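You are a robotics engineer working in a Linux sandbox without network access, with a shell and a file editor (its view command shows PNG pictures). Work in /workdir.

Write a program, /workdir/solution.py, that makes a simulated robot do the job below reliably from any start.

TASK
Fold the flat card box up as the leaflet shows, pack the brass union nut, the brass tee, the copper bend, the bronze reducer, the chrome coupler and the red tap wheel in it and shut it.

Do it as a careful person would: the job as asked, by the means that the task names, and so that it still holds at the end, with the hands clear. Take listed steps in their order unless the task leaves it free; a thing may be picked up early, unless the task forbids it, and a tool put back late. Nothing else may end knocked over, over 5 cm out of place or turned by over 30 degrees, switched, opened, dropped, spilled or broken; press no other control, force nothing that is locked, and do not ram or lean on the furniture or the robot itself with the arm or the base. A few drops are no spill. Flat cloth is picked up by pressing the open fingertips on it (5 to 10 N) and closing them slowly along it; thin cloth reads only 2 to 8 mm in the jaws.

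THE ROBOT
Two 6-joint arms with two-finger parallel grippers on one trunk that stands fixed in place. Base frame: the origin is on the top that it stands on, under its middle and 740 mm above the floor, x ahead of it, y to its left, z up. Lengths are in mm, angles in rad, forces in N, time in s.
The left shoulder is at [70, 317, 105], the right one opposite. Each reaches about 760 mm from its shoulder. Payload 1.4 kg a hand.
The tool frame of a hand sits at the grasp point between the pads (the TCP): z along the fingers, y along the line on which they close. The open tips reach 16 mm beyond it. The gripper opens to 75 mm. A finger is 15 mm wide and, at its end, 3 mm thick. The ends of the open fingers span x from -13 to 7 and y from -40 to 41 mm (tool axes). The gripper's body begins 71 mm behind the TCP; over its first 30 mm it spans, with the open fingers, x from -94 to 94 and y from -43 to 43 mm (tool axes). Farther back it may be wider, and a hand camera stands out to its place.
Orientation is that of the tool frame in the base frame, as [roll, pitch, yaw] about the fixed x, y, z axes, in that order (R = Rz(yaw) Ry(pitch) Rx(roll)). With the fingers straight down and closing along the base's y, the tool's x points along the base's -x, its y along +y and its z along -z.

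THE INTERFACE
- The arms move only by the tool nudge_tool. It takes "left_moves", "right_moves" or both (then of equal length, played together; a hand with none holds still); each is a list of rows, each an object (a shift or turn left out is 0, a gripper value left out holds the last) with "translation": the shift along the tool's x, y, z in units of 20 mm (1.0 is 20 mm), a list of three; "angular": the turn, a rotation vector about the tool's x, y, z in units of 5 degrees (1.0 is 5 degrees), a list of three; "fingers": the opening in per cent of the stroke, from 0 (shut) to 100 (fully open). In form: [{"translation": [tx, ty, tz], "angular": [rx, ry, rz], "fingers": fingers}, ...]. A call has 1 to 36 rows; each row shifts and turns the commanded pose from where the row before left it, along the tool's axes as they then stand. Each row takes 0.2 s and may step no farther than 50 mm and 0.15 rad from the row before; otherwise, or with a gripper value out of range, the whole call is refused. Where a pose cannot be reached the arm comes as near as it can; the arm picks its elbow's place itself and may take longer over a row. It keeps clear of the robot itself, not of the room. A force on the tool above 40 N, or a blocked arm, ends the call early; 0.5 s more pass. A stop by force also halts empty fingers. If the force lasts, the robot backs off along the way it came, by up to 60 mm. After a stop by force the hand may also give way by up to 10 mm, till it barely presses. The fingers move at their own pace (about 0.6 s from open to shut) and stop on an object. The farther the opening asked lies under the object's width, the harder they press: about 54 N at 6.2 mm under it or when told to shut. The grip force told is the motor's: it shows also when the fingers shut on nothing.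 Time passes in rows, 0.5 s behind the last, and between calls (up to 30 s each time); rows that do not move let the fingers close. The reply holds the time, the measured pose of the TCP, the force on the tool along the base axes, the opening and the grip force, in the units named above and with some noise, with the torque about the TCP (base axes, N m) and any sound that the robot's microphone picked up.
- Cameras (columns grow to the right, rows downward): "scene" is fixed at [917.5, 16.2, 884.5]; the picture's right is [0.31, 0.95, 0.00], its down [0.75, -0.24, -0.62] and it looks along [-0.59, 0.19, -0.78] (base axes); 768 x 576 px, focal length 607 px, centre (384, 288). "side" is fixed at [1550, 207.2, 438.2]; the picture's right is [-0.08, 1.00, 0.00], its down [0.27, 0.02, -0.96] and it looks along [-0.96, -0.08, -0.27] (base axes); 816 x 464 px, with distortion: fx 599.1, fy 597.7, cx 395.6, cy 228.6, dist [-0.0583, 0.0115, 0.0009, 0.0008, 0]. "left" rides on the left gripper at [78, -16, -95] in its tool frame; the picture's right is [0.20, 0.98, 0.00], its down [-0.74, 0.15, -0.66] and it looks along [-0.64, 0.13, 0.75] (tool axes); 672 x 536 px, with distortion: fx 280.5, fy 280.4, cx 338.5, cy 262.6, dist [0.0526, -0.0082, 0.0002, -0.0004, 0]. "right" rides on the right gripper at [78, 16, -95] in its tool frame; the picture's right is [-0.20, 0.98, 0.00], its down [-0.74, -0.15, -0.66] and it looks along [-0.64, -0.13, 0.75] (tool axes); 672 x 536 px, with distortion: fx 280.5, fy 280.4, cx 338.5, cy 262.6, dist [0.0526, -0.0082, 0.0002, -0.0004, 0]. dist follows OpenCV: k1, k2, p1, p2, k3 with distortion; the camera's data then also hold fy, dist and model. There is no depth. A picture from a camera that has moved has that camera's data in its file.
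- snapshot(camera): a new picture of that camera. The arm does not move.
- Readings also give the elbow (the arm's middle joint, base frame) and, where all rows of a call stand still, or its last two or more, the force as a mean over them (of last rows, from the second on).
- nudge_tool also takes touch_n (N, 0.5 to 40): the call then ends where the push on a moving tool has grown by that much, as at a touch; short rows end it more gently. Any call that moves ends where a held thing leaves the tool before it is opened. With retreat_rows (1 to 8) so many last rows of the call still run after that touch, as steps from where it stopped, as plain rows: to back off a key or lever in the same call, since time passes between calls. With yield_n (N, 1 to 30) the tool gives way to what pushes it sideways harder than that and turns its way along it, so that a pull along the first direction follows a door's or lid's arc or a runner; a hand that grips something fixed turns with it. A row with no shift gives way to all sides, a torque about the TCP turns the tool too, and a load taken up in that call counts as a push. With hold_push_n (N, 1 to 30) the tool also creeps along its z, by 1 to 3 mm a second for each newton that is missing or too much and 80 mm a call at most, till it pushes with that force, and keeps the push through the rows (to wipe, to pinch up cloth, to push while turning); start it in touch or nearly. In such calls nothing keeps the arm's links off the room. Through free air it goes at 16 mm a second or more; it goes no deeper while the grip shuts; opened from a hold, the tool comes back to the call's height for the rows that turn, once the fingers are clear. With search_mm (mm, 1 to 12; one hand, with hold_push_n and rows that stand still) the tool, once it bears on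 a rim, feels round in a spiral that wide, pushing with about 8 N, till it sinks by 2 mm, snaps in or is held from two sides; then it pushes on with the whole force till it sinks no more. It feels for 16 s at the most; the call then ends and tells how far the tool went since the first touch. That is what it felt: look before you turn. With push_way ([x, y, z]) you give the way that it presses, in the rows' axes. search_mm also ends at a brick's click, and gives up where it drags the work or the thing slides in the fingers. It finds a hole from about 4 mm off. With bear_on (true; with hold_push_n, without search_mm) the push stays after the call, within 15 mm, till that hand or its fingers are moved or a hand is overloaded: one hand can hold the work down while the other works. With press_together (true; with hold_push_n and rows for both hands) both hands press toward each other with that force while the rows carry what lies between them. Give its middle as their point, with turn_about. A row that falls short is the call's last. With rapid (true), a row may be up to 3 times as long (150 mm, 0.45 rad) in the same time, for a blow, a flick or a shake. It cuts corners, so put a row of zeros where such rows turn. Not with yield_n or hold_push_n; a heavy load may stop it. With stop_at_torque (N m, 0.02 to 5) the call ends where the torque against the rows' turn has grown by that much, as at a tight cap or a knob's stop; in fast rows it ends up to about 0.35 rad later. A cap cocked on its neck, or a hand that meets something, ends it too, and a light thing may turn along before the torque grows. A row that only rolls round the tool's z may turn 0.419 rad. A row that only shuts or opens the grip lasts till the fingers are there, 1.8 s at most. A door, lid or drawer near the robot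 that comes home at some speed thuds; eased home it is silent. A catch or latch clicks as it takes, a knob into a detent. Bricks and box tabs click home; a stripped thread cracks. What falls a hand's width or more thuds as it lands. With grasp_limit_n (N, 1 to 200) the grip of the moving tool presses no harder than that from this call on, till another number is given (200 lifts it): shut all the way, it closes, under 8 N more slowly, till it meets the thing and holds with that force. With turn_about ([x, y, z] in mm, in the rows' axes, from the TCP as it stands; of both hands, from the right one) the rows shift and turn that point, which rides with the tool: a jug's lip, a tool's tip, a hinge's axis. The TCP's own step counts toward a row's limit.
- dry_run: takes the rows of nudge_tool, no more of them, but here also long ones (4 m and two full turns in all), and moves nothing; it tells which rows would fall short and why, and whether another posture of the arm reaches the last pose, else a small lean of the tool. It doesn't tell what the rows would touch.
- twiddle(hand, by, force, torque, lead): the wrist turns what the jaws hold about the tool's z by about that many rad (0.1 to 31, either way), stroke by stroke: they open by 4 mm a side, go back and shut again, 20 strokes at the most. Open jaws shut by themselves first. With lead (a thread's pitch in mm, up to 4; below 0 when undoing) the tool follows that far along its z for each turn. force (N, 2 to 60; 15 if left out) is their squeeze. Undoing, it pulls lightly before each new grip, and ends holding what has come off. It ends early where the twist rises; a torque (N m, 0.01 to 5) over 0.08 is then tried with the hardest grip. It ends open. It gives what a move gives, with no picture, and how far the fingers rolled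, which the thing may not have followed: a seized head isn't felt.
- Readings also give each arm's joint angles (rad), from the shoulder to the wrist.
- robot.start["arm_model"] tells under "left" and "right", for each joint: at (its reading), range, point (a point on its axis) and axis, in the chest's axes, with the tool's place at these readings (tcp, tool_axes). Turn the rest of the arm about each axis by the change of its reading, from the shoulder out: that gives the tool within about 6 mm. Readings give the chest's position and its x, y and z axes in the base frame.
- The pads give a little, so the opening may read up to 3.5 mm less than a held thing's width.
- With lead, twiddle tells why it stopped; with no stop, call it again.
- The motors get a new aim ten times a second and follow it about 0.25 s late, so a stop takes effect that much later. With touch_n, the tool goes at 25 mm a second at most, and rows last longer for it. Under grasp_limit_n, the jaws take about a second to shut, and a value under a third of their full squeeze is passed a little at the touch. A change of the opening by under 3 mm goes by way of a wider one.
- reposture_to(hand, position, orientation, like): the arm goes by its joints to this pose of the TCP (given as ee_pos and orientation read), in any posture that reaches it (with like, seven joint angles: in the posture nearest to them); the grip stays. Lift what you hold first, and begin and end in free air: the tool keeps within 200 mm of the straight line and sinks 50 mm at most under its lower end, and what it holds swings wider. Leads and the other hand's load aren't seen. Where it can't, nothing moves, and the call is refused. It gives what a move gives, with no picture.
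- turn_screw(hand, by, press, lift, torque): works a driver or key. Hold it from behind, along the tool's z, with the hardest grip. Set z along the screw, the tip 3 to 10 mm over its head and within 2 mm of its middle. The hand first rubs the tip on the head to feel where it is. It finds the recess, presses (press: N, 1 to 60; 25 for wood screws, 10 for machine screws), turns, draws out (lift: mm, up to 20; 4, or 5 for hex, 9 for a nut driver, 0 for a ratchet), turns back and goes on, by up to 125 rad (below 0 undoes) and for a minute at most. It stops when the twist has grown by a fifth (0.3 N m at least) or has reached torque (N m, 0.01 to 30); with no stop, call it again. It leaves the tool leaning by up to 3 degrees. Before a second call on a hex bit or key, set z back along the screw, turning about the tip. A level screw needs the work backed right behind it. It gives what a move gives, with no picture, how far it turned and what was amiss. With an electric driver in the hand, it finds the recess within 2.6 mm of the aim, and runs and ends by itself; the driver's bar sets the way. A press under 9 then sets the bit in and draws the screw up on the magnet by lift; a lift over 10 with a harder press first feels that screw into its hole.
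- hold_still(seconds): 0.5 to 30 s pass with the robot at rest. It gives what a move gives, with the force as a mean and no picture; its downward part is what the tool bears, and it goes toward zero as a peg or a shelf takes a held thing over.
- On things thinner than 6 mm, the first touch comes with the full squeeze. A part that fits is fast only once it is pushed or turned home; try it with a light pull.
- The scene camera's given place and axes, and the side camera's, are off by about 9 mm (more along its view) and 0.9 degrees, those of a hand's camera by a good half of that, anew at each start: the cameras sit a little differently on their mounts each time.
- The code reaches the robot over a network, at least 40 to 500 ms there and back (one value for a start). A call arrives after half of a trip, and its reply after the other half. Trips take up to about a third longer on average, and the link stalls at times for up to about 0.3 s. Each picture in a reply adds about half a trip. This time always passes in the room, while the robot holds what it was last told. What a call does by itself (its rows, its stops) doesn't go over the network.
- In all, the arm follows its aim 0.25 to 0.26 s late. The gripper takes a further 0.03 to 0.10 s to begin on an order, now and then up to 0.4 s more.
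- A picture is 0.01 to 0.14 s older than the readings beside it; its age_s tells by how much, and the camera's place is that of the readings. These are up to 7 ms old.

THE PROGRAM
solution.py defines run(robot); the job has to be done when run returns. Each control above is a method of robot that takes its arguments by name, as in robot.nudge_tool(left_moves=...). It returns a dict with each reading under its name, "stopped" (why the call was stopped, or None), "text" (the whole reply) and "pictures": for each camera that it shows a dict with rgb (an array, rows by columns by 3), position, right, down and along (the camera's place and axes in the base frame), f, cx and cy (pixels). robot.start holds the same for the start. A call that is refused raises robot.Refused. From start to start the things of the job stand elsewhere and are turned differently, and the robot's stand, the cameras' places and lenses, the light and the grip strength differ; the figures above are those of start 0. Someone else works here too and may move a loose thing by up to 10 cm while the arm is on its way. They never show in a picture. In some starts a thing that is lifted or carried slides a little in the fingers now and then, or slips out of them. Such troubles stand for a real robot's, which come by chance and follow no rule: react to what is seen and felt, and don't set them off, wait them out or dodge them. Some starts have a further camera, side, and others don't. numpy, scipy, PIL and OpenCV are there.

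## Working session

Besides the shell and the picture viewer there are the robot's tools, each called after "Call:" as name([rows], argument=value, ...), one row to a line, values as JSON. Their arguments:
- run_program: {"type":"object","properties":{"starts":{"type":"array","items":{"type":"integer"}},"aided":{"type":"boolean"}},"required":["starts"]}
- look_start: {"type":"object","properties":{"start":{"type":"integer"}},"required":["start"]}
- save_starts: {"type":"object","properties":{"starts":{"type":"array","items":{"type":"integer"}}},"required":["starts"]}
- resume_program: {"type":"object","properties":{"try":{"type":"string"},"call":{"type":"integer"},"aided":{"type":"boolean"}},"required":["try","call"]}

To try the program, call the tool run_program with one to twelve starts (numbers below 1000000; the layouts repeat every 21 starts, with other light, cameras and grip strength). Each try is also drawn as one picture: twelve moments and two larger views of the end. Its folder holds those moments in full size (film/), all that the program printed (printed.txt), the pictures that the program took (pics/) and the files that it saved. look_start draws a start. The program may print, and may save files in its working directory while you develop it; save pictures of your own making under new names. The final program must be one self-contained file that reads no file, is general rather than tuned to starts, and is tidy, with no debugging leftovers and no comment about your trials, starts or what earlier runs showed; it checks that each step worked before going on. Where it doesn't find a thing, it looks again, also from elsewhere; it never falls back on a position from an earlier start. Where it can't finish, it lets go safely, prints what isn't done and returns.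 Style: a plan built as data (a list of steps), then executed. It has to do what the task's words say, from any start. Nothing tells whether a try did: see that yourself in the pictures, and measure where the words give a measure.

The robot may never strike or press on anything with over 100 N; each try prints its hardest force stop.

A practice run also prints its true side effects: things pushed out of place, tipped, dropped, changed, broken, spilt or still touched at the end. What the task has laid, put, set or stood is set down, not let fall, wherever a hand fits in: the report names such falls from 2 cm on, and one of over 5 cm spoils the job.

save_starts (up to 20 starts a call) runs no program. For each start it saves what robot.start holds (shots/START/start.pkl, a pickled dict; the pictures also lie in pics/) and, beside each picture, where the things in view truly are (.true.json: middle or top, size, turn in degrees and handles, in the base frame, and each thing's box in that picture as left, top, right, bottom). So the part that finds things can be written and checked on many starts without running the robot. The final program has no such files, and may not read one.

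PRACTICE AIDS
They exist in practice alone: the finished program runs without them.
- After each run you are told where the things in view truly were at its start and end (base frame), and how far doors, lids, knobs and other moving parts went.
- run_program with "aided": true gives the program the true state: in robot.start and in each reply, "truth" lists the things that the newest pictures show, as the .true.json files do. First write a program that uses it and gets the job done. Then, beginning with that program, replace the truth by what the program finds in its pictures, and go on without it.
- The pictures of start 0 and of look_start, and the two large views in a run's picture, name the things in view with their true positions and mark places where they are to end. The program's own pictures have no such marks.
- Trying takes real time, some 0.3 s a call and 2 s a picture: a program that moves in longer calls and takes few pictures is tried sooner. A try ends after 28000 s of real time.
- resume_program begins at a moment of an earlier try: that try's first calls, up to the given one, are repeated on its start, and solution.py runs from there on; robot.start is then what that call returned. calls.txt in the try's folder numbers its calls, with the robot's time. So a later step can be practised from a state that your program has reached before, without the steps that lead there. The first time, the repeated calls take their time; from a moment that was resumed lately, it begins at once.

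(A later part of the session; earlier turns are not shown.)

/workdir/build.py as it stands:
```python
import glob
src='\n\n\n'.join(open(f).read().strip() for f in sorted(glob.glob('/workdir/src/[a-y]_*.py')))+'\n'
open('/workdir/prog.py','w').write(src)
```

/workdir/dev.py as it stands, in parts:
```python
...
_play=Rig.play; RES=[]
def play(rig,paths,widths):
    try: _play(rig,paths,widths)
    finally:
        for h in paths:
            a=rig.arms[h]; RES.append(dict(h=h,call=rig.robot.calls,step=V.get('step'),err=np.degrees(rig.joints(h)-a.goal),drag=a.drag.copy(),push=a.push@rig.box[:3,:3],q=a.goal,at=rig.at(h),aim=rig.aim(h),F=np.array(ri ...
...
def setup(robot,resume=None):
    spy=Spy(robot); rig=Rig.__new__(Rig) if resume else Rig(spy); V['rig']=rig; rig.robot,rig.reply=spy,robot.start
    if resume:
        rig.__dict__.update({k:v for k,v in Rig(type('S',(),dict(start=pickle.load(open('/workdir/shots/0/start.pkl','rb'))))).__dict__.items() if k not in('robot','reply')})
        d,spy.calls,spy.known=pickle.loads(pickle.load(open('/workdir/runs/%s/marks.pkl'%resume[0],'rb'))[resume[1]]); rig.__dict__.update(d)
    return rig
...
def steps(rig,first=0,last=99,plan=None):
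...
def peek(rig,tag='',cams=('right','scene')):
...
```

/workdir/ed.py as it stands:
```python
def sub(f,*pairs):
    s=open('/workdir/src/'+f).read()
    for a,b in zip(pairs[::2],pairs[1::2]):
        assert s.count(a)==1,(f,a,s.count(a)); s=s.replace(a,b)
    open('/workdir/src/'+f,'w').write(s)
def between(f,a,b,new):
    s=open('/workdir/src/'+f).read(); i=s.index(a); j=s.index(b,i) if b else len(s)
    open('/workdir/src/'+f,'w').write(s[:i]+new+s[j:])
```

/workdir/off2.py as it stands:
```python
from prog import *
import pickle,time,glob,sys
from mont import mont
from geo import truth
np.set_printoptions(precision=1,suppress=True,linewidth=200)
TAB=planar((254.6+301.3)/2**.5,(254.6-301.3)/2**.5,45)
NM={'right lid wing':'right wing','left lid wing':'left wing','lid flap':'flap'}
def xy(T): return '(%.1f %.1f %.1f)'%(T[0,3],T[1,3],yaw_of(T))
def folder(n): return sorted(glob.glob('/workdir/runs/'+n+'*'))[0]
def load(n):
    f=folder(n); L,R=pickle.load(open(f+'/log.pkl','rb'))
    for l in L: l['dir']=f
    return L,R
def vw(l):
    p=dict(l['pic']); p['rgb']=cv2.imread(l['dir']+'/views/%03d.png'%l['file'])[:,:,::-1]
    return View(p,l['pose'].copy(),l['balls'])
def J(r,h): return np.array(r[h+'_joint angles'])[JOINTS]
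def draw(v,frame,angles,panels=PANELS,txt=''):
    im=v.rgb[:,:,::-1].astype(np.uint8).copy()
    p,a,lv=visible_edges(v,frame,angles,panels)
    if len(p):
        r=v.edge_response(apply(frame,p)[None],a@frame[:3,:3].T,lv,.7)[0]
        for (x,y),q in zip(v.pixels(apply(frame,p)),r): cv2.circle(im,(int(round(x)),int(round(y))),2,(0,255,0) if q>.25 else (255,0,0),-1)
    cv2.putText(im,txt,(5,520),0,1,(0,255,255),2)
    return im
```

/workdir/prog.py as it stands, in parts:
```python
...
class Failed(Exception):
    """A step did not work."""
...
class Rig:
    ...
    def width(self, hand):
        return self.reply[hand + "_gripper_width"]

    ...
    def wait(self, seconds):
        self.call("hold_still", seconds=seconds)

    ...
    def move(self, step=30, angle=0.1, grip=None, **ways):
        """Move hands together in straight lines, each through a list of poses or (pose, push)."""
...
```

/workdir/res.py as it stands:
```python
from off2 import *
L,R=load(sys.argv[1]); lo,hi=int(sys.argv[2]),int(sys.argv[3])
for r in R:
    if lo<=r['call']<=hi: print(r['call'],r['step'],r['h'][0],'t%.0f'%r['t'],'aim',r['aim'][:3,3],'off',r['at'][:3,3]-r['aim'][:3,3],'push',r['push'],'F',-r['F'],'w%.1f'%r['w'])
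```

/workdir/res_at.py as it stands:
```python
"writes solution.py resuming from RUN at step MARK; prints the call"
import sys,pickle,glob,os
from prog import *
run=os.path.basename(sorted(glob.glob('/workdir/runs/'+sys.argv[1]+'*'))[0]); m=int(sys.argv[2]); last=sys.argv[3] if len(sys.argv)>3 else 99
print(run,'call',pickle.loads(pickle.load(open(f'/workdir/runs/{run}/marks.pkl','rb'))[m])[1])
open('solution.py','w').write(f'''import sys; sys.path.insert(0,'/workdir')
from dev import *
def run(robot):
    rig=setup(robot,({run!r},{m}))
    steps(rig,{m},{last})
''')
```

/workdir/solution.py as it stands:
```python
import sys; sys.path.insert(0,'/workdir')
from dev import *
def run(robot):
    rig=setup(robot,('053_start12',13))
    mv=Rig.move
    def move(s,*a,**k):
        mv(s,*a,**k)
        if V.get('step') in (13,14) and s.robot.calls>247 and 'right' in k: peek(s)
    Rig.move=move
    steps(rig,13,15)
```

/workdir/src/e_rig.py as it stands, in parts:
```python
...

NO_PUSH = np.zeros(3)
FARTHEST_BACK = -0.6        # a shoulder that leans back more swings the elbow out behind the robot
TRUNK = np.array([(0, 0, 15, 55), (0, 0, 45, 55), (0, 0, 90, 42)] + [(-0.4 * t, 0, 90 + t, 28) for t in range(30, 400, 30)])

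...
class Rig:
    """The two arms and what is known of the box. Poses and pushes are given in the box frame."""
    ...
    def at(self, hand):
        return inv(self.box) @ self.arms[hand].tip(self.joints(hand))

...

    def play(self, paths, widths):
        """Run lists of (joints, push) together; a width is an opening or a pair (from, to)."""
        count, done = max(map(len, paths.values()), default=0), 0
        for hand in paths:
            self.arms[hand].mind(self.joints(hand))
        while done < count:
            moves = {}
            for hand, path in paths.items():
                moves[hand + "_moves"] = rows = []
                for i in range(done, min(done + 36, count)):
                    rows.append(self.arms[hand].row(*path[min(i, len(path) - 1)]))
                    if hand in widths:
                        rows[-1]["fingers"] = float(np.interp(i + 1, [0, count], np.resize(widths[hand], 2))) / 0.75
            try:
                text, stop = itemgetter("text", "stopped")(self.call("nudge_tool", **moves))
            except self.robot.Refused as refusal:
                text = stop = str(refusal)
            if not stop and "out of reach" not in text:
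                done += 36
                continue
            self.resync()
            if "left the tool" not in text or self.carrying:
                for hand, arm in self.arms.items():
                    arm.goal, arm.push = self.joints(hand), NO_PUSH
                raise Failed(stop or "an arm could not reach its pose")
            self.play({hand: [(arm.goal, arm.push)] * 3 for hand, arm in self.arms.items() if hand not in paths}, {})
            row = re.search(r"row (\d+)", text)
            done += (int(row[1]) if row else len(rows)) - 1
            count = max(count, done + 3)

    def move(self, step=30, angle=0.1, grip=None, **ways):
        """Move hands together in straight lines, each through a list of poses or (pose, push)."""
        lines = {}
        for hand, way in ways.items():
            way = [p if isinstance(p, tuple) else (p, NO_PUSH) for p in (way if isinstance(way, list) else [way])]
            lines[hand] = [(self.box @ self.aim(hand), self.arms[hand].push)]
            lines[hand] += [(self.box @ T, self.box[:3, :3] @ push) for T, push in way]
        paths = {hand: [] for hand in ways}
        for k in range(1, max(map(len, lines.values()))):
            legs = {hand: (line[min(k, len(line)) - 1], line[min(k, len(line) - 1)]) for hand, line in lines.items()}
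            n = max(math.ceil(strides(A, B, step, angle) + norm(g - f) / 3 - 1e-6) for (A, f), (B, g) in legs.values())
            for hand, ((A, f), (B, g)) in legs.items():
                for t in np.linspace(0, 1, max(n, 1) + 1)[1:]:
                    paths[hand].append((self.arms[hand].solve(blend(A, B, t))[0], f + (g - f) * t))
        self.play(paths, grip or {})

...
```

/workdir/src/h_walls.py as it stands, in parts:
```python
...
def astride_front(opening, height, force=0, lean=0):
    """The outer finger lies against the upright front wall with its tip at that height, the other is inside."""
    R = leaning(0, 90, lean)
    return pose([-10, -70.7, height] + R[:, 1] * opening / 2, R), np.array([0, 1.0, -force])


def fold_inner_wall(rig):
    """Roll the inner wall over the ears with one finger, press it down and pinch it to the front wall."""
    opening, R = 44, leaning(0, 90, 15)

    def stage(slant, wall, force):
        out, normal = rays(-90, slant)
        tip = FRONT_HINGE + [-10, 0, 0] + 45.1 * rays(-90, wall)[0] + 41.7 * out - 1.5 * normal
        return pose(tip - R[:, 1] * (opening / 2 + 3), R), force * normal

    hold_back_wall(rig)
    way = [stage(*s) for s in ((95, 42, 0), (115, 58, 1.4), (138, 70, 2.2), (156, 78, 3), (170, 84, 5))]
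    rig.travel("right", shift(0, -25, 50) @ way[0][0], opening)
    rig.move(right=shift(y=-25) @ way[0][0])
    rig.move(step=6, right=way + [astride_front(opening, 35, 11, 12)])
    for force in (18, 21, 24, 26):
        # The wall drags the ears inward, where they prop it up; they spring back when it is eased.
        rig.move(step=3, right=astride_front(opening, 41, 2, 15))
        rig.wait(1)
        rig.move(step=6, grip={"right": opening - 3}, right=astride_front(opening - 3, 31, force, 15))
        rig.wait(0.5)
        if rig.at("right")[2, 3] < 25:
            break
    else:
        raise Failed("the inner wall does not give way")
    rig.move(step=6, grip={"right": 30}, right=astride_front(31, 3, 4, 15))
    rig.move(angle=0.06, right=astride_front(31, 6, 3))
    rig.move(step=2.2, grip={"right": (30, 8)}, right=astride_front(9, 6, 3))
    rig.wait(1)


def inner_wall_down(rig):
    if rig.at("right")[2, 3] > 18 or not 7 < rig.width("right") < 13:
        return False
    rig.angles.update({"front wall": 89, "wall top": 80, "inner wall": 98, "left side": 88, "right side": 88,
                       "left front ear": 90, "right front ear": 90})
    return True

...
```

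Call:
resume_program(try="053_start12", call=243, aided=true)

```text
start 12: the program ran to its end; ended at 484 s after 21 calls; force stops 0; side effects: carton is still touched; carton front is still touched; carton inner is still touched; carton back is still touched; picture: runs/060_start12/film.png
truly, at the start (base frame, mm): flat card box middle [245.0, 79.0, 2.0], turned 12.0 degrees; brass union nut middle [471.0, 332.0, 12.0], turned -20.0 degrees; flat card box inside top [245.0, 81.0, 3.0], turned 12.0 degrees; brass tee middle [529.0, 310.0, 14.0], turned -20.0 degrees; copper bend middle [596.0, 287.0, 13.0], turned -20.0 degrees; bronze reducer middle [495.0, 398.0, 14.0], turned -20.0 degrees; chrome coupler middle [554.0, 377.0, 14.0], turned -20.0 degrees; red tap wheel middle [612.0, 356.0, 13.0], turned -20.0 degrees; pink t-shirt middle [312.0, 496.0, 31.0], its own corners (two of the hem, then the upper outer ends) [[379.0, 426.0, 2.0], [313.0, 468.0, 1.0], [385.0, 569.0, 1.0], [317.0, 393.0, 3.0]], the middle of its top edge [300.0, 590.0, 2.0], 18% lying open; flat card box inner wall middle [276.0, -61.0, 2.0], turned to 0.0 degrees (shut 90.0, open 0.0); flat card box wall top middle [271.0, -36.0, 2.0], turned to -0.0 degrees (shut 90.0, open 0.0); flat card box lid flap middle [190.0, 333.0, 2.0], turned to 0.0 degrees (shut 90.0, open 0.0); flat card box right front ear middle [382.0, 12.0, 2.0], turned to -0.0 degrees (shut 90.0, open 0.0); flat card box front wall middle [265.0, -11.0, 2.0], turned to -0.0 degrees (shut 90.0, open 0.0); flat card box left front ear middle [149.0, -39.0, 2.0], turned to -0.0 degrees (shut 90.0, open 0.0); flat card box right lid wing middle [313.0, 279.0, 2.0], turned to 0.0 degrees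 (shut 90.0, open 0.0)
truly, at the end (base frame, mm): flat card box middle [340.0, -53.0, 8.0], turned 44.0 degrees; brass union nut middle [471.0, 332.0, 12.0], turned -20.0 degrees; flat card box inside top [338.0, -52.0, 9.0], turned 44.0 degrees; brass tee middle [529.0, 310.0, 14.0], turned -20.0 degrees; copper bend middle [596.0, 287.0, 13.0], turned -20.0 degrees; bronze reducer middle [495.0, 398.0, 14.0], turned -20.0 degrees; chrome coupler middle [554.0, 377.0, 14.0], turned -20.0 degrees; red tap wheel middle [612.0, 356.0, 13.0], turned -20.0 degrees; flat card box inner wall middle [377.0, -91.0, 37.0], turned to 67.1 degrees (shut 90.0, open 0.0); flat card box front wall middle [387.0, -101.0, 37.0], turned to 88.6 degrees (shut 90.0, open 0.0); flat card box back wall middle [276.0, 12.0, 1.0], turned to 5.2 degrees (shut 90.0, open 0.0); flat card box wall top middle [383.0, -97.0, 59.0], turned to 92.9 degrees (shut 90.0, open 0.0); flat card box left front ear middle [335.0, -146.0, 36.0], turned to 89.5 degrees (shut 90.0, open 0.0); flat card box lid middle [215.0, 74.0, 2.0], turned to 0.8 degrees (shut 90.0, open 0.0); flat card box right front ear middle [432.0, -51.0, 36.0], turned to 89.5 degrees (shut 90.0, open 0.0); flat card box left back ear middle [244.0, -57.0, 24.0], turned to 98.8 degrees (shut 90.0, open 0.0)
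truly, parts that move: flat card box inner wall turns from 90 (shut) to 0 (open) degrees: 0 at the start, 0 to 67.1 on the way, 67.1 at the end; flat card box wall top turns from 90 (shut) to 0 (open) degrees: -0 at the start, -0 to 97.7 on the way, 92.9 at the end; flat card box lid flap turns from 90 (shut) to 0 (open) degrees: 0 at the start, 0 to 0 on the way, 0 at the end; flat card box right front ear turns from 90 (shut) to 0 (open) degrees: -0 at the start, -0 to 89.6 on the way, 89.5 at the end; flat card box front wall turns from 90 (shut) to 0 (open) degrees: -0 at the start, -0 to 91.6 on the way, 88.6 at the end; flat card box left front ear turns from 90 (shut) to 0 (open) degrees: -0 at the start, -0 to 114.1 on the way, 89.5 at the end; flat card box right lid wing turns from 90 (shut) to 0 (open) degrees: 0 at the start, 0 to 0 on the way, 0 at the end; flat card box back wall turns from 90 (shut) to 0 (open) degrees: -0.1 at the start, -0.2 to 5.2 on the way, 5.2 at the end
STEP 13 fold the inner wall down call 243 t 447 real 0
  PEEK  250 R [-10.3 -49.2  32.7] w41.3 g2 tab [-19.3  38. ] wt=90.0 iw=11.7 fw=89.5 lfe=89.9 lbe=98.8 rbe=98.6 box (-51.7 23.4 -1.0) 0 
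  PEEK  253 R [-11.  -48.   45.7] w41.1 g1 tab [-20.1  46.8] wt=87.1 iw=5.9 fw=87.5 lfe=89.4 lbe=98.8 rbe=98.5 box (-51.7 23.4 -1.0) 1 
  PEEK  256 R [-10.9 -53.3  -3.7] w41.1 g2 tab [-37.5  10.2] fw=88.3 iw=47.5 wt=97.7 lfe=89.5 rfe=89.5 lbe=98.8 box (-51.7 23.4 -1.0) 0 
  PEEK  259 R [-11.7 -51.   -1.9] w31.8 g17 tab [-39.8   8.6] iw=51.4 fw=88.3 wt=97.5 lfe=89.5 rfe=89.5 lbe=98.8 box (-51.7 23.4 -1.0) 0 
  PEEK  261 R [-11.1 -49.6  10.4] w33.0 g24 tab [-38.8   9.3] iw=50.1 fw=88.3 bw=4.6 wt=97.2 lfe=89.5 rfe=89.5 lbe=98.8 box (-51.7 23.4 -1.0) 5 
  PEEK  263 R [-11.6 -55.7  11.6] w24.0 g55 tab [-46.9   5.1] iw=64.6 fw=88.6 bw=5.2 wt=94.7 lfe=89.5 rfe=89.5 lbe=98.8 box (-51.7 23.4 -1.0) 5 
FAILED
END 14 call 264 t 484 real 60
```

```bash
cd /workdir; cat > /tmp/e.py <<'E'
from ed import *
between('h_walls.py','    rig.move(step=6, grip={"right": 30}, right=astride_front(31, 3, 4, 15))','def inner_wall_down','''    for _ in range(4):
        opening = min(rig.width("right") + 8, 38)
        rig.move(angle=0.08, grip={"right": opening}, right=astride_front(opening - 2, 6, 5))
        rig.move(step=4, grip={"right": 8}, right=astride_front(16, 5, 8, 5))
        rig.wait(1)
        if rig.width("right") < 13:
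            break


''')
E
PYTHONPATH=. python3 /tmp/e.py; python3 build.py
```

```text
(no output)
```

Call:
resume_program(try="053_start12", call=243, aided=true)

```text
start 12: the program ran to its end; ended at 524 s after 50 calls; force stops 0; side effects: carton back is still touched; picture: runs/061_start12/film.png
truly, at the start (base frame, mm): flat card box middle [245.0, 79.0, 2.0], turned 12.0 degrees; brass union nut middle [471.0, 332.0, 12.0], turned -20.0 degrees; flat card box inside top [245.0, 81.0, 3.0], turned 12.0 degrees; brass tee middle [529.0, 310.0, 14.0], turned -20.0 degrees; copper bend middle [596.0, 287.0, 13.0], turned -20.0 degrees; bronze reducer middle [495.0, 398.0, 14.0], turned -20.0 degrees; chrome coupler middle [554.0, 377.0, 14.0], turned -20.0 degrees; red tap wheel middle [612.0, 356.0, 13.0], turned -20.0 degrees; pink t-shirt middle [312.0, 496.0, 31.0], its own corners (two of the hem, then the upper outer ends) [[379.0, 426.0, 2.0], [313.0, 468.0, 1.0], [385.0, 569.0, 1.0], [317.0, 393.0, 3.0]], the middle of its top edge [300.0, 590.0, 2.0], 18% lying open; flat card box inner wall middle [276.0, -61.0, 2.0], turned to 0.0 degrees (shut 90.0, open 0.0); flat card box wall top middle [271.0, -36.0, 2.0], turned to -0.0 degrees (shut 90.0, open 0.0); flat card box lid flap middle [190.0, 333.0, 2.0], turned to 0.0 degrees (shut 90.0, open 0.0); flat card box right front ear middle [382.0, 12.0, 2.0], turned to -0.0 degrees (shut 90.0, open 0.0); flat card box front wall middle [265.0, -11.0, 2.0], turned to -0.0 degrees (shut 90.0, open 0.0); flat card box left front ear middle [149.0, -39.0, 2.0], turned to -0.0 degrees (shut 90.0, open 0.0); flat card box right lid wing middle [313.0, 279.0, 2.0], turned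 to 0.0 degrees (shut 90.0, open 0.0)
truly, at the end (base frame, mm): flat card box middle [337.0, -53.0, 2.0], turned 44.0 degrees; brass union nut middle [471.0, 332.0, 12.0], turned -20.0 degrees; flat card box inside top [336.0, -52.0, 3.0], turned 44.0 degrees; brass tee middle [529.0, 310.0, 14.0], turned -20.0 degrees; copper bend middle [596.0, 287.0, 13.0], turned -20.0 degrees; bronze reducer middle [495.0, 398.0, 14.0], turned -20.0 degrees; chrome coupler middle [554.0, 377.0, 14.0], turned -20.0 degrees; red tap wheel middle [612.0, 356.0, 13.0], turned -20.0 degrees; flat card box back wall middle [273.0, 12.0, 1.0], turned to -0.0 degrees (shut 90.0, open 0.0); flat card box lid middle [213.0, 74.0, 2.0], turned to 0.4 degrees (shut 90.0, open 0.0); flat card box right back ear middle [345.0, 41.0, 24.0], turned to 98.5 degrees (shut 90.0, open 0.0); flat card box left back ear middle [243.0, -59.0, 24.0], turned to 98.7 degrees (shut 90.0, open 0.0); flat card box left front ear middle [335.0, -148.0, 24.0], turned to 89.6 degrees (shut 90.0, open 0.0); flat card box right lid wing middle [289.0, 152.0, 2.0], turned to 0.2 degrees (shut 90.0, open 0.0); flat card box left lid wing middle [133.0, 0.0, 2.0], turned to 0.1 degrees (shut 90.0, open 0.0); flat card box right side middle [407.0, 14.0, 24.0], turned to 89.2 degrees (shut 90.0, open 0.0)
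truly, parts that move: flat card box inner wall turns from 90 (shut) to 0 (open) degrees: 0 at the start, 0 to 107.4 on the way, 88.4 at the end; flat card box wall top turns from 90 (shut) to 0 (open) degrees: -0 at the start, -0 to 93.3 on the way, 90.7 at the end; flat card box lid flap turns from 90 (shut) to 0 (open) degrees: 0 at the start, 0 to 0 on the way, 0 at the end; flat card box right front ear turns from 90 (shut) to 0 (open) degrees: -0 at the start, -0 to 97.1 on the way, 89.6 at the end; flat card box front wall turns from 90 (shut) to 0 (open) degrees: -0 at the start, -0 to 91.6 on the way, 89.3 at the end; flat card box left front ear turns from 90 (shut) to 0 (open) degrees: -0 at the start, -0 to 113.5 on the way, 89.6 at the end; flat card box right lid wing turns from 90 (shut) to 0 (open) degrees: 0 at the start, 0 to 0.2 on the way, 0.2 at the end; flat card box back wall turns from 90 (shut) to 0 (open) degrees: -0.1 at the start, -0.8 to 0.7 on the way, -0 at the end
STEP 13 fold the inner wall down call 243 t 447 real 0
  PEEK  250 R [-10.6 -49.7  32.2] w41.3 g2 tab [-20.2  38.1] wt=90.6 iw=12.2 fw=88.4 lfe=90.6 lbe=98.8 rbe=98.6 box (-51.7 23.4 -1.0) 0 
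  PEEK  253 R [-11.7 -48.3  43.2] w41.1 g2 tab [-20.8  43.8] wt=90.7 iw=6.5 fw=86.7 lfe=89.4 lbe=98.8 rbe=98.6 box (-51.7 23.4 -1.0) 1 
  PEEK  256 R [-10.9 -52.   27.3] w41.1 g1 tab [-23.7  29.6] wt=91.2 iw=24.2 fw=87.3 lfe=89.6 lbe=98.8 rfe=96.7 box (-51.7 23.4 -1.0) 0 
  !! 258 stopped in row 8 (right hand): the held thing left the tool; the commanded pose is now the measured one
  !! 262 stopped in row 3 (right hand): the held thing left the tool; the commanded pose is now the measured one
  PEEK  267 R [-13.1 -46.8   2.8] w38.4 g4 tab [-33.  15.] iw=44.5 fw=87.7 wt=92.9 lfe=89.4 rbe=98.5 rfe=89.4 box (-53.8 25.5 -1.0) 0 
  PEEK  269 R [-13.8 -60.9   1.9] w12.1 g33 tab [-60.4   4.6] fw=89.6 iw=106.3 wt=70.4 lfe=89.6 rbe=98.5 rfe=89.6 box (-53.8 25.5 -1.0) 0 
STEP 14 press its tabs into the slots call 270 t 490 real 54
  PEEK  273 R [-10.6 -59.7  22. ] w18.0 g0 tab [-60.7   4.6] iw=106.9 wt=70.2 fw=89.6 lfe=89.6 rbe=98.5 rfe=89.6 box (-53.8 25.5 -1.0) 0 
  !! 275 heard: click, click
  PEEK  276 R [ -9.2 -61.   -0.2] w9.4 g10 tab [-62.8   3. ] fw=89.5 iw=96.8 wt=83.5 lfe=89.6 rfe=89.6 rbe=98.5 box (-53.8 25.5 -1.0) 0 heard: click, click
  PEEK  279 R [ -9.8 -60.9   1.3] w9.5 g4 tab [-62.9   3. ] fw=89.5 iw=96.8 wt=83.6 lfe=89.6 rfe=89.6 rbe=98.5 box (-53.8 25.5 -1.0) 0 heard: click, click
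  PEEK  281 R [-10.  -61.2   3.6] w9.5 g4 tab [-62.9   3. ] fw=89.5 iw=96.8 wt=83.6 lfe=89.6 rfe=89.6 rbe=98.5 box (-53.8 25.5 -1.0) 0 heard: click, click
  PEEK  284 R [-10.7 -63.   69.4] w30.4 g0 tab [-61.8   3.1] wt=83.2 iw=95.8 fw=89.4 rbe=98.5 lfe=89.6 lbe=98.7 box (-53.8 25.5 -1.0) 0 heard: click, click
  PEEK  286 R [-10.9 -60.8  66.7] w30.4 g0 tab [-61.8   3.1] wt=83.2 iw=95.8 fw=89.4 rbe=98.5 lfe=89.6 lbe=98.7 box (-53.8 25.5 -1.0) 0 heard: click, click
  PEEK  288 R [-10.3 -62.2  44.9] w30.4 g0 tab [-61.8   2.3] wt=90.0 iw=89.1 fw=89.5 lfe=89.6 rbe=98.5 lbe=98.7 box (-53.8 25.5 -1.0) 0 heard: click, click
  PEEK  291 R [-10.8 -62.   67. ] w30.4 g0 tab [-61.8   2.2] wt=90.7 iw=88.4 fw=89.3 rbe=98.5 lfe=89.6 lbe=98.7 box (-53.8 25.5 -1.0) 0 heard: click, click
   view 0 r true (-53.8 25.5 -1.0) rbe
     find_box (-53.2 25.2 -1.1) q0.38 0.1s
     find_angle front wall 90 q0.36 0.2s
  CHECK True fw 90/None
END 15 call 293 t 524 real 102
```

```bash
cd /workdir; cat > /tmp/e.py <<'E'
from ed import *
sub('h_walls.py','rig.move(step=3, right=astride_front(opening, 41, 2, 15))','rig.move(step=3, right=astride_front(rig.width("right"), 41, 2, 19))')
E
PYTHONPATH=. python3 /tmp/e.py; python3 build.py; python3 res_at.py 053 13
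```

```text
053_start12 call 243
```

Call:
resume_program(try="053_start12", call=243, aided=true)

```text
start 12: the program ran to its end; ended at 498 s after 27 calls; force stops 0; side effects: carton front is still touched; carton roll is still touched; carton inner is still touched; carton back is still touched; picture: runs/062_start12/film.png
truly, at the start (base frame, mm): flat card box middle [245.0, 79.0, 2.0], turned 12.0 degrees; brass union nut middle [471.0, 332.0, 12.0], turned -20.0 degrees; flat card box inside top [245.0, 81.0, 3.0], turned 12.0 degrees; brass tee middle [529.0, 310.0, 14.0], turned -20.0 degrees; copper bend middle [596.0, 287.0, 13.0], turned -20.0 degrees; bronze reducer middle [495.0, 398.0, 14.0], turned -20.0 degrees; chrome coupler middle [554.0, 377.0, 14.0], turned -20.0 degrees; red tap wheel middle [612.0, 356.0, 13.0], turned -20.0 degrees; pink t-shirt middle [312.0, 496.0, 31.0], its own corners (two of the hem, then the upper outer ends) [[379.0, 426.0, 2.0], [313.0, 468.0, 1.0], [385.0, 569.0, 1.0], [317.0, 393.0, 3.0]], the middle of its top edge [300.0, 590.0, 2.0], 18% lying open; flat card box inner wall middle [276.0, -61.0, 2.0], turned to 0.0 degrees (shut 90.0, open 0.0); flat card box wall top middle [271.0, -36.0, 2.0], turned to -0.0 degrees (shut 90.0, open 0.0); flat card box lid flap middle [190.0, 333.0, 2.0], turned to 0.0 degrees (shut 90.0, open 0.0); flat card box right front ear middle [382.0, 12.0, 2.0], turned to -0.0 degrees (shut 90.0, open 0.0); flat card box front wall middle [265.0, -11.0, 2.0], turned to -0.0 degrees (shut 90.0, open 0.0); flat card box left front ear middle [149.0, -39.0, 2.0], turned to -0.0 degrees (shut 90.0, open 0.0); flat card box right lid wing middle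 [313.0, 279.0, 2.0], turned to 0.0 degrees (shut 90.0, open 0.0)
truly, at the end (base frame, mm): flat card box middle [337.0, -53.0, 1.0], turned 43.0 degrees; brass union nut middle [471.0, 332.0, 12.0], turned -20.0 degrees; flat card box inside top [335.0, -51.0, 3.0], turned 43.0 degrees; brass tee middle [529.0, 310.0, 14.0], turned -20.0 degrees; copper bend middle [596.0, 287.0, 13.0], turned -20.0 degrees; bronze reducer middle [495.0, 398.0, 14.0], turned -20.0 degrees; chrome coupler middle [554.0, 377.0, 14.0], turned -20.0 degrees; red tap wheel middle [612.0, 356.0, 13.0], turned -20.0 degrees; flat card box front wall middle [390.0, -110.0, 22.0], turned to 66.6 degrees (shut 90.0, open 0.0); flat card box back wall middle [274.0, 15.0, 1.0], turned to -0.1 degrees (shut 90.0, open 0.0); flat card box inner wall middle [382.0, -101.0, 51.0], turned to 96.3 degrees (shut 90.0, open 0.0); flat card box wall top middle [396.0, -117.0, 46.0], turned to 12.4 degrees (shut 90.0, open 0.0); flat card box lid middle [215.0, 78.0, 2.0], turned to 0.3 degrees (shut 90.0, open 0.0); flat card box left back ear middle [240.0, -58.0, 27.0], turned to 98.6 degrees (shut 90.0, open 0.0); flat card box right front ear middle [435.0, -54.0, 28.0], turned to 84.8 degrees (shut 90.0, open 0.0); flat card box right back ear middle [349.0, 44.0, 27.0], turned to 98.4 degrees (shut 90.0, open 0.0)
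truly, parts that move: flat card box inner wall turns from 90 (shut) to 0 (open) degrees: 0 at the start, 0 to 99.6 on the way, 96.3 at the end; flat card box wall top turns from 90 (shut) to 0 (open) degrees: -0 at the start, -0 to 96.7 on the way, 12.4 at the end; flat card box lid flap turns from 90 (shut) to 0 (open) degrees: 0 at the start, 0 to 0 on the way, 0 at the end; flat card box right front ear turns from 90 (shut) to 0 (open) degrees: -0 at the start, -0 to 89.5 on the way, 84.8 at the end; flat card box front wall turns from 90 (shut) to 0 (open) degrees: -0 at the start, -0 to 91.6 on the way, 66.6 at the end; flat card box left front ear turns from 90 (shut) to 0 (open) degrees: -0 at the start, -0 to 113.6 on the way, 84.8 at the end; flat card box right lid wing turns from 90 (shut) to 0 (open) degrees: 0 at the start, 0 to 0 on the way, 0 at the end; flat card box back wall turns from 90 (shut) to 0 (open) degrees: -0.1 at the start, -0.2 to 2.2 on the way, -0.1 at the end
STEP 13 fold the inner wall down call 243 t 447 real 0
  !! 255 stopped in row 9 (right hand): the held thing left the tool; the commanded pose is now the measured one
FAILED
END 14 call 270 t 498 real 68
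```

```bash
cd /workdir; cat runs/062*/printed.txt; python3 res.py 062 243 272
```

```text
STEP 13 fold the inner wall down call 243 t 447 real 0
  !! 255 stopped in row 9 (right hand): the held thing left the tool; the commanded pose is now the measured one
FAILED
END 14 call 270 t 498 real 68
244 13 r t450 aim [ -10.  -149.7  116.8] off [ 0.3 -0.5 -1.2] push [0. 0. 0.] F [2.1 0.  1. ] w44.0
245 13 r t451 aim [ -10.  -149.7   66.8] off [ 4.1 -1.7  2. ] push [0. 0. 0.] F [ 5.5 -3.   1.3] w44.0
246 13 r t457 aim [-10.  -49.2  39.5] off [-1.3 -0.3 -0.6] push [ -0.   1. -11.] F [ -3.    2.8 -12.1] w44.0
247 13 r t459 aim [-10.  -49.9  48.1] off [-1.8  0.3 -3. ] push [-0.  1. -2.] F [ 3.8 -1.3  0.9] w44.0
249 13 r t464 aim [-10.  -50.9  36.3] off [ 0.2  1.1 -3.8] push [ -0.   1. -18.] F [ -2.7   3.3 -16.6] w41.1
251 13 r t468 aim [-10.  -51.2  47.6] off [-0.9 -0.6 -3.9] push [-0.  1. -2.] F [ 3.3 -0.4  0.8] w41.1
253 13 r t472 aim [-10.  -50.9  36.3] off [  1.7   0.9 -32.9] push [ -0.   1. -21.] F [ 1.5 -1.3 -4.1] w41.1
258 13 l t479 aim [-1.6 99.   3. ] off [ 3.6  7.3 -4.2] push [  0.   0. -20.] F [  0.3  -1.5 -23.5] w0.0
259 13 r t480 aim [-10.  -52.7   6. ] off [ 0.3  5.7 -1.3] push [-0.  1. -5.] F [-6.3  3.8 -6.2] w41.8
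260 13 r t482 aim [-10.  -62.7   5.7] off [-0.7 10.2 -4.9] push [-0.  1. -8.] F [ 3.9 -2.9 -4.3] w41.1
262 13 r t485 aim [-10.  -52.7   6. ] off [-2.   1.7 -0.4] push [-0.  1. -5.] F [-2.5  4.2 -7. ] w41.5
263 13 r t487 aim [-10.  -62.7   5.7] off [-2.8  8.3 -4.4] push [-0.  1. -8.] F [ 5.5 -2.  -4.3] w41.0
265 13 r t490 aim [-10.  -52.7   6. ] off [-3.4 -0.5 -2.3] push [-0.  1. -5.] F [-8.9  5.1 -6.6] w41.5
266 13 r t492 aim [-10.  -62.7   5.7] off [-4.5  6.  -3.5] push [-0.  1. -8.] F [ 5.  -1.2 -4.6] w41.1
268 13 r t495 aim [-10.  -52.7   6. ] off [-3.4 -2.7 -3. ] push [-0.  1. -5.] F [-2.8  5.2 -5.5] w41.5
269 13 r t496 aim [-10.  -62.7   5.7] off [-4.5  4.6 -3.5] push [-0.  1. -8.] F [ 6.4 -0.3 -4.9] w41.1
```

```bash
cd /workdir; cat > /tmp/e.py <<'E'
from ed import *
sub('e_rig.py','def play(self, paths, widths):','def play(self, paths, widths, squeeze=None):',
'''            moves = {}
''','''            moves = {"grasp_limit_n": squeeze} if squeeze else {}
''','def move(self, step=30, angle=0.1, grip=None, **ways):','def move(self, step=30, angle=0.1, grip=None, squeeze=None, **ways):',
'self.play(paths, grip or {})','self.play(paths, grip or {}, squeeze)',
'NO_PUSH = np.zeros(3)\n','NO_PUSH = np.zeros(3)\nFULL_SQUEEZE = 200\n')
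between('h_walls.py','    for force in (18, 21, 24, 26):','def inner_wall_down','''    for force in (18, 21, 24, 26):
        # The wall drags the ears inward, where they prop it up; they spring back when it is eased.
        rig.move(step=3, grip={"right": opening}, right=astride_front(opening, 41, 2, 18))
        rig.wait(1)
        rig.move(step=6, right=astride_front(opening, 35, 10, 15))
        rig.move(step=3, grip={"right": 8}, squeeze=14, right=astride_front(opening - 6, 31, force, 15))
        rig.wait(1.5)
        if rig.at("right")[2, 3] < 25:
            break
    else:
        raise Failed("the inner wall does not give way")
    rig.move(step=5, right=astride_front(26, 8, 10, 15))
    for _ in range(3):
        opening = rig.width("right") + 6
        rig.move(angle=0.08, grip={"right": opening}, squeeze=FULL_SQUEEZE, right=astride_front(opening - 2, 6, 5))
        rig.move(step=4, grip={"right": 8}, right=astride_front(16, 5, 8, 5))
        rig.wait(1)
        if rig.width("right") < 13:
            break


''')
E
PYTHONPATH=. python3 /tmp/e.py; python3 build.py; sed -i 's/^def play(rig,paths,widths):/def play(rig,paths,widths,*a):/; s/try: _play(rig,paths,widths)/try: _play(rig,paths,widths,*a)/' dev.py; cat > solution.py <<'E'
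import sys; sys.path.insert(0,'/workdir')
from dev import *
def run(robot):
    rig=setup(robot,('053_start12',13))
    mv=Rig.move; wt=Rig.wait
    def move(s,*a,**k):
        mv(s,*a,**k)
        if V.get('step') in (13,) and s.robot.calls>247 and 'right' in k and not k.get('squeeze')==14: peek(s)
    def wait(s,t):
        wt(s,t)
        if V.get('step') in (13,): peek(s,'waited')
    Rig.move=move; Rig.wait=wait
    steps(rig,13,14)
E
```

```text
(no output)
```

Call:
resume_program(try="053_start12", call=243, aided=true)

```text
start 12: the program ran to its end; ended at 489 s after 28 calls; force stops 0; side effects: carton front is still touched; carton inner is still touched; carton back is still touched; picture: runs/063_start12/film.png
truly, at the start (base frame, mm): flat card box middle [245.0, 79.0, 2.0], turned 12.0 degrees; brass union nut middle [471.0, 332.0, 12.0], turned -20.0 degrees; flat card box inside top [245.0, 81.0, 3.0], turned 12.0 degrees; brass tee middle [529.0, 310.0, 14.0], turned -20.0 degrees; copper bend middle [596.0, 287.0, 13.0], turned -20.0 degrees; bronze reducer middle [495.0, 398.0, 14.0], turned -20.0 degrees; chrome coupler middle [554.0, 377.0, 14.0], turned -20.0 degrees; red tap wheel middle [612.0, 356.0, 13.0], turned -20.0 degrees; pink t-shirt middle [312.0, 496.0, 31.0], its own corners (two of the hem, then the upper outer ends) [[379.0, 426.0, 2.0], [313.0, 468.0, 1.0], [385.0, 569.0, 1.0], [317.0, 393.0, 3.0]], the middle of its top edge [300.0, 590.0, 2.0], 18% lying open; flat card box inner wall middle [276.0, -61.0, 2.0], turned to 0.0 degrees (shut 90.0, open 0.0); flat card box wall top middle [271.0, -36.0, 2.0], turned to -0.0 degrees (shut 90.0, open 0.0); flat card box lid flap middle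 [190.0, 333.0, 2.0], turned to 0.0 degrees (shut 90.0, open 0.0); flat card box right front ear middle [382.0, 12.0, 2.0], turned to -0.0 degrees (shut 90.0, open 0.0); flat card box front wall middle [265.0, -11.0, 2.0], turned to -0.0 degrees (shut 90.0, open 0.0); flat card box left front ear middle [149.0, -39.0, 2.0], turned to -0.0 degrees (shut 90.0, open 0.0); flat card box right lid wing middle [313.0, 279.0, 2.0], turned to 0.0 degrees (shut 90.0, open 0.0)
truly, at the end (base frame, mm): flat card box middle [340.0, -53.0, 2.0], turned 44.0 degrees; brass union nut middle [471.0, 332.0, 12.0], turned -20.0 degrees; flat card box inside top [339.0, -52.0, 3.0], turned 44.0 degrees; brass tee middle [529.0, 310.0, 14.0], turned -20.0 degrees; copper bend middle [596.0, 287.0, 13.0], turned -20.0 degrees; bronze reducer middle [495.0, 398.0, 14.0], turned -20.0 degrees; chrome coupler middle [554.0, 377.0, 14.0], turned -20.0 degrees; red tap wheel middle [612.0, 356.0, 13.0], turned -20.0 degrees; flat card box front wall middle [388.0, -103.0, 24.0], turned to 89.8 degrees (shut 90.0, open 0.0); flat card box inner wall middle [384.0, -98.0, 26.0], turned to 107.6 degrees (shut 90.0, open 0.0); flat card box back wall middle [276.0, 12.0, 2.0], turned to -1.5 degrees (shut 90.0, open 0.0); flat card box wall top middle [386.0, -101.0, 47.0], turned to 72.6 degrees (shut 90.0, open 0.0); flat card box lid middle [215.0, 74.0, 2.0], turned to 1.8 degrees (shut 90.0, open 0.0); flat card box right front ear middle [435.0, -53.0, 24.0], turned to 89.6 degrees (shut 90.0, open 0.0); flat card box left back ear middle [245.0, -59.0, 25.0], turned to 98.8 degrees (shut 90.0, open 0.0); flat card box right back ear middle [348.0, 41.0, 25.0], turned to 98.5 degrees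 (shut 90.0, open 0.0)
truly, parts that move: flat card box inner wall turns from 90 (shut) to 0 (open) degrees: 0 at the start, 0 to 108.2 on the way, 107.6 at the end; flat card box wall top turns from 90 (shut) to 0 (open) degrees: -0 at the start, -0 to 97.7 on the way, 72.6 at the end; flat card box lid flap turns from 90 (shut) to 0 (open) degrees: 0 at the start, 0 to 0 on the way, 0 at the end; flat card box right front ear turns from 90 (shut) to 0 (open) degrees: -0 at the start, -0 to 92.9 on the way, 89.6 at the end; flat card box front wall turns from 90 (shut) to 0 (open) degrees: -0 at the start, -0 to 91.5 on the way, 89.8 at the end; flat card box left front ear turns from 90 (shut) to 0 (open) degrees: -0 at the start, -0 to 113.4 on the way, 89.6 at the end; flat card box right lid wing turns from 90 (shut) to 0 (open) degrees: 0 at the start, 0 to 0 on the way, 0 at the end; flat card box back wall turns from 90 (shut) to 0 (open) degrees: -0.1 at the start, -1.6 to -0.1 on the way, -1.5 at the end
STEP 13 fold the inner wall down call 243 t 447 real 0
  PEEK waited 249 R [-11.3 -50.5  45.4] w44.0 g0 tab [-20.1  51.2] wt=82.8 iw=5.0 fw=87.7 lfe=90.3 lbe=98.8 rbe=98.6 box (-51.7 23.4 -1.0) 0 
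  PEEK  251 R [-10.  -48.   34.9] w44.0 g1 tab [-19.   38.2] wt=91.8 iw=9.1 fw=89.8 lfe=92.0 lbe=98.8 rbe=98.6 box (-51.7 23.4 -1.0) 0 
  PEEK waited 254 R [-10.8 -50.8  30.4] w39.6 g13 tab [-20.4  34.1] wt=89.3 iw=17.8 fw=89.4 lfe=91.5 lbe=98.8 rbe=98.6 box (-51.7 23.4 -1.0) 0 
  PEEK  256 R [-11.2 -49.8  41.3] w44.2 g0 tab [-20.   45.4] wt=84.2 iw=10.8 fw=87.7 lfe=89.4 lbe=98.8 rbe=98.6 box (-51.7 23.4 -1.0) 0 
  PEEK waited 258 R [-11.2 -49.8  41.3] w44.2 g0 tab [-20.2  45.7] wt=84.1 iw=10.8 fw=87.5 lfe=89.4 lbe=98.8 rbe=98.6 box (-51.7 23.4 -1.0) 0 
  PEEK  260 R [-10.2 -49.7  27.2] w44.4 g0 tab [-22.3  27.3] wt=97.7 iw=17.0 fw=89.8 lfe=90.8 rfe=92.8 lbe=98.8 box (-51.7 23.4 -1.0) 0 
  PEEK waited 263 R [-10.9 -56.9   0.5] w25.5 g11 tab [-45.5   5.2] iw=59.7 fw=89.0 wt=97.6 lfe=89.6 rfe=89.6 lbe=98.8 box (-51.7 23.4 -1.0) 0 
  PEEK  265 R [-10.6 -57.    0.5] w24.7 g14 tab [-46.3   5.1] iw=61.9 fw=88.6 wt=96.5 lfe=89.5 rfe=89.5 lbe=98.8 box (-51.7 23.4 -1.0) 0 
  PEEK  267 R [-10.7 -52.1   2.8] w30.4 g0 tab [-41.4   7.7] iw=55.1 fw=88.4 wt=96.3 lfe=89.5 rfe=89.5 lbe=98.8 box (-51.7 23.4 -1.0) 0 
  PEEK  269 R [-11.5 -63.6   1.9] w9.5 g12 tab [-62.9   4.3] fw=89.8 iw=108.1 wt=72.0 lfe=89.6 lid=1.8 rfe=89.6 lbe=98.8 box (-51.7 23.4 -1.0) 0 
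  PEEK waited 271 R [-11.1 -63.3   2.1] w9.5 g12 tab [-62.9   4.2] fw=89.8 iw=107.6 wt=72.5 lfe=89.6 lid=1.8 rfe=89.6 lbe=98.8 box (-51.7 23.4 -1.0) 0 
END 14 call 271 t 489 real 69
```

```bash
cd /workdir
python3 res_at.py 053 13
```

```text
053_start12 call 243
```

Call:
resume_program(try="053_start12", call=243, aided=true)

```text
start 12: the program ran to its end; ended at 555 s after 53 calls; force stops 0; side effects: carton front is still touched; carton inner is still touched; carton right dust is still touched; picture: runs/064_start12/film.png
truly, at the start (base frame, mm): flat card box middle [245.0, 79.0, 2.0], turned 12.0 degrees; brass union nut middle [471.0, 332.0, 12.0], turned -20.0 degrees; flat card box inside top [245.0, 81.0, 3.0], turned 12.0 degrees; brass tee middle [529.0, 310.0, 14.0], turned -20.0 degrees; copper bend middle [596.0, 287.0, 13.0], turned -20.0 degrees; bronze reducer middle [495.0, 398.0, 14.0], turned -20.0 degrees; chrome coupler middle [554.0, 377.0, 14.0], turned -20.0 degrees; red tap wheel middle [612.0, 356.0, 13.0], turned -20.0 degrees; pink t-shirt middle [312.0, 496.0, 31.0], its own corners (two of the hem, then the upper outer ends) [[379.0, 426.0, 2.0], [313.0, 468.0, 1.0], [385.0, 569.0, 1.0], [317.0, 393.0, 3.0]], the middle of its top edge [300.0, 590.0, 2.0], 18% lying open; flat card box inner wall middle [276.0, -61.0, 2.0], turned to 0.0 degrees (shut 90.0, open 0.0); flat card box wall top middle [271.0, -36.0, 2.0], turned to -0.0 degrees (shut 90.0, open 0.0); flat card box lid flap middle [190.0, 333.0, 2.0], turned to 0.0 degrees (shut 90.0, open 0.0); flat card box right front ear middle [382.0, 12.0, 2.0], turned to -0.0 degrees (shut 90.0, open 0.0); flat card box front wall middle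 [265.0, -11.0, 2.0], turned to -0.0 degrees (shut 90.0, open 0.0); flat card box left front ear middle [149.0, -39.0, 2.0], turned to -0.0 degrees (shut 90.0, open 0.0); flat card box right lid wing middle [313.0, 279.0, 2.0], turned to 0.0 degrees (shut 90.0, open 0.0)
truly, at the end (base frame, mm): flat card box middle [313.0, -60.0, 2.0], turned 48.0 degrees; brass union nut middle [471.0, 332.0, 12.0], turned -20.0 degrees; flat card box inside top [312.0, -59.0, 3.0], turned 48.0 degrees; brass tee middle [529.0, 310.0, 14.0], turned -20.0 degrees; copper bend middle [596.0, 287.0, 13.0], turned -20.0 degrees; bronze reducer middle [495.0, 398.0, 14.0], turned -20.0 degrees; chrome coupler middle [554.0, 377.0, 14.0], turned -20.0 degrees; red tap wheel middle [612.0, 356.0, 13.0], turned -20.0 degrees; flat card box inner wall middle [359.0, -102.0, 25.0], turned to 90.1 degrees (shut 90.0, open 0.0); flat card box front wall middle [364.0, -107.0, 25.0], turned to 90.5 degrees (shut 90.0, open 0.0); flat card box wall top middle [361.0, -104.0, 47.0], turned to 90.6 degrees (shut 90.0, open 0.0); flat card box left front ear middle [316.0, -155.0, 25.0], turned to 90.0 degrees (shut 90.0, open 0.0); flat card box right lid wing middle [278.0, 119.0, 82.0], turned to 3.2 degrees (shut 90.0, open 0.0); flat card box right front ear middle [408.0, -54.0, 25.0], turned to 90.0 degrees (shut 90.0, open 0.0); flat card box left side middle [248.0, -132.0, 25.0], turned to 89.3 degrees (shut 90.0, open 0.0); flat card box right side middle [378.0, 11.0, 25.0], turned to 89.3 degrees (shut 90.0, open 0.0)
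truly, parts that move: flat card box inner wall turns from 90 (shut) to 0 (open) degrees: 0 at the start, 0 to 110.4 on the way, 90.1 at the end; flat card box wall top turns from 90 (shut) to 0 (open) degrees: -0 at the start, -0 to 97.6 on the way, 90.6 at the end; flat card box lid flap turns from 90 (shut) to 0 (open) degrees: 0 at the start, 0 to 0 on the way, 0 at the end; flat card box right front ear turns from 90 (shut) to 0 (open) degrees: -0 at the start, -0 to 91.9 on the way, 90 at the end; flat card box front wall turns from 90 (shut) to 0 (open) degrees: -0 at the start, -0 to 91.5 on the way, 90.5 at the end; flat card box left front ear turns from 90 (shut) to 0 (open) degrees: -0 at the start, -0 to 113.4 on the way, 90 at the end; flat card box right lid wing turns from 90 (shut) to 0 (open) degrees: 0 at the start, 0 to 3.2 on the way, 3.2 at the end; flat card box back wall turns from 90 (shut) to 0 (open) degrees: -0.1 at the start, -1.3 to 0.5 on the way, -0 at the end
STEP 13 fold the inner wall down call 243 t 447 real 0
STEP 14 press its tabs into the slots call 260 t 485 real 61
  !! 264 heard: click, click
   view 0 r true (-51.7 23.4 -1.0) lbe
     find_box (-49.7 25.1 -0.7) q0.37 0.1s
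     find_angle front wall 90 q0.35 0.2s
  CHECK True fw 90/None
STEP 15 raise the back wall and the lid call 275 t 515 real 114
   view 1 l true (-51.7 22.0 -1.0) wt=
   view 2 r true (-51.7 22.0 -1.0) wt=
     find_box (-46.7 24.6 0.6) q0.25 0.1s
     find_box (-47.9 25.0 0.1) q0.25 0.3s
     find_box (-46.7 24.6 0.6) q0.00 0.0s
     find_box (-46.7 24.6 0.6) q0.00 0.0s
   view 3 l true (-66.5 52.4 -0.0) iw=
   view 4 r true (-66.5 52.4 -0.0) iw=
     find_box (-65.6 53.2 0.4) q0.29 0.1s
     find_box (-62.9 53.9 1.0) q0.29 0.6s
   view 5 l true (-65.8 53.1 -1.0) iw=
     find_box (-66.9 54.7 -2.6) q0.27 0.0s
     find_box (-65.1 9.6 1.5) q0.27 0.2s
     find_angle back wall 52 q0.30 0.2s
  CHECK True bw 52/None
STEP 16 fold in the right wing call 293 t 550 real 187
Traceback (most recent call last):
  File "<string>", line 7, in <lambda>
  File "/workdir/prog.py", line 1328, in crease_wing
    roll_tab(rig, side + " wing", edgewise((108 * s, 205), -90 - 40 * s, s), 10 if s > 0 else 18, 32, 140, 80)
    ~~~~~~~~^^^^^^^^^^^^^^^^^^^^^^^^^^^^^^^^^^^^^^^^^^^^^^^^^^^^^^^^^^^^^^^^^^^^^^^^^^^^^^^^^^^^^^^^^^^^^^^^^^
  File "/workdir/prog.py", line 1317, in roll_tab
    raise Failed(f"the {name} is not between the jaws")
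prog.Failed: the right wing is not between the jaws
```

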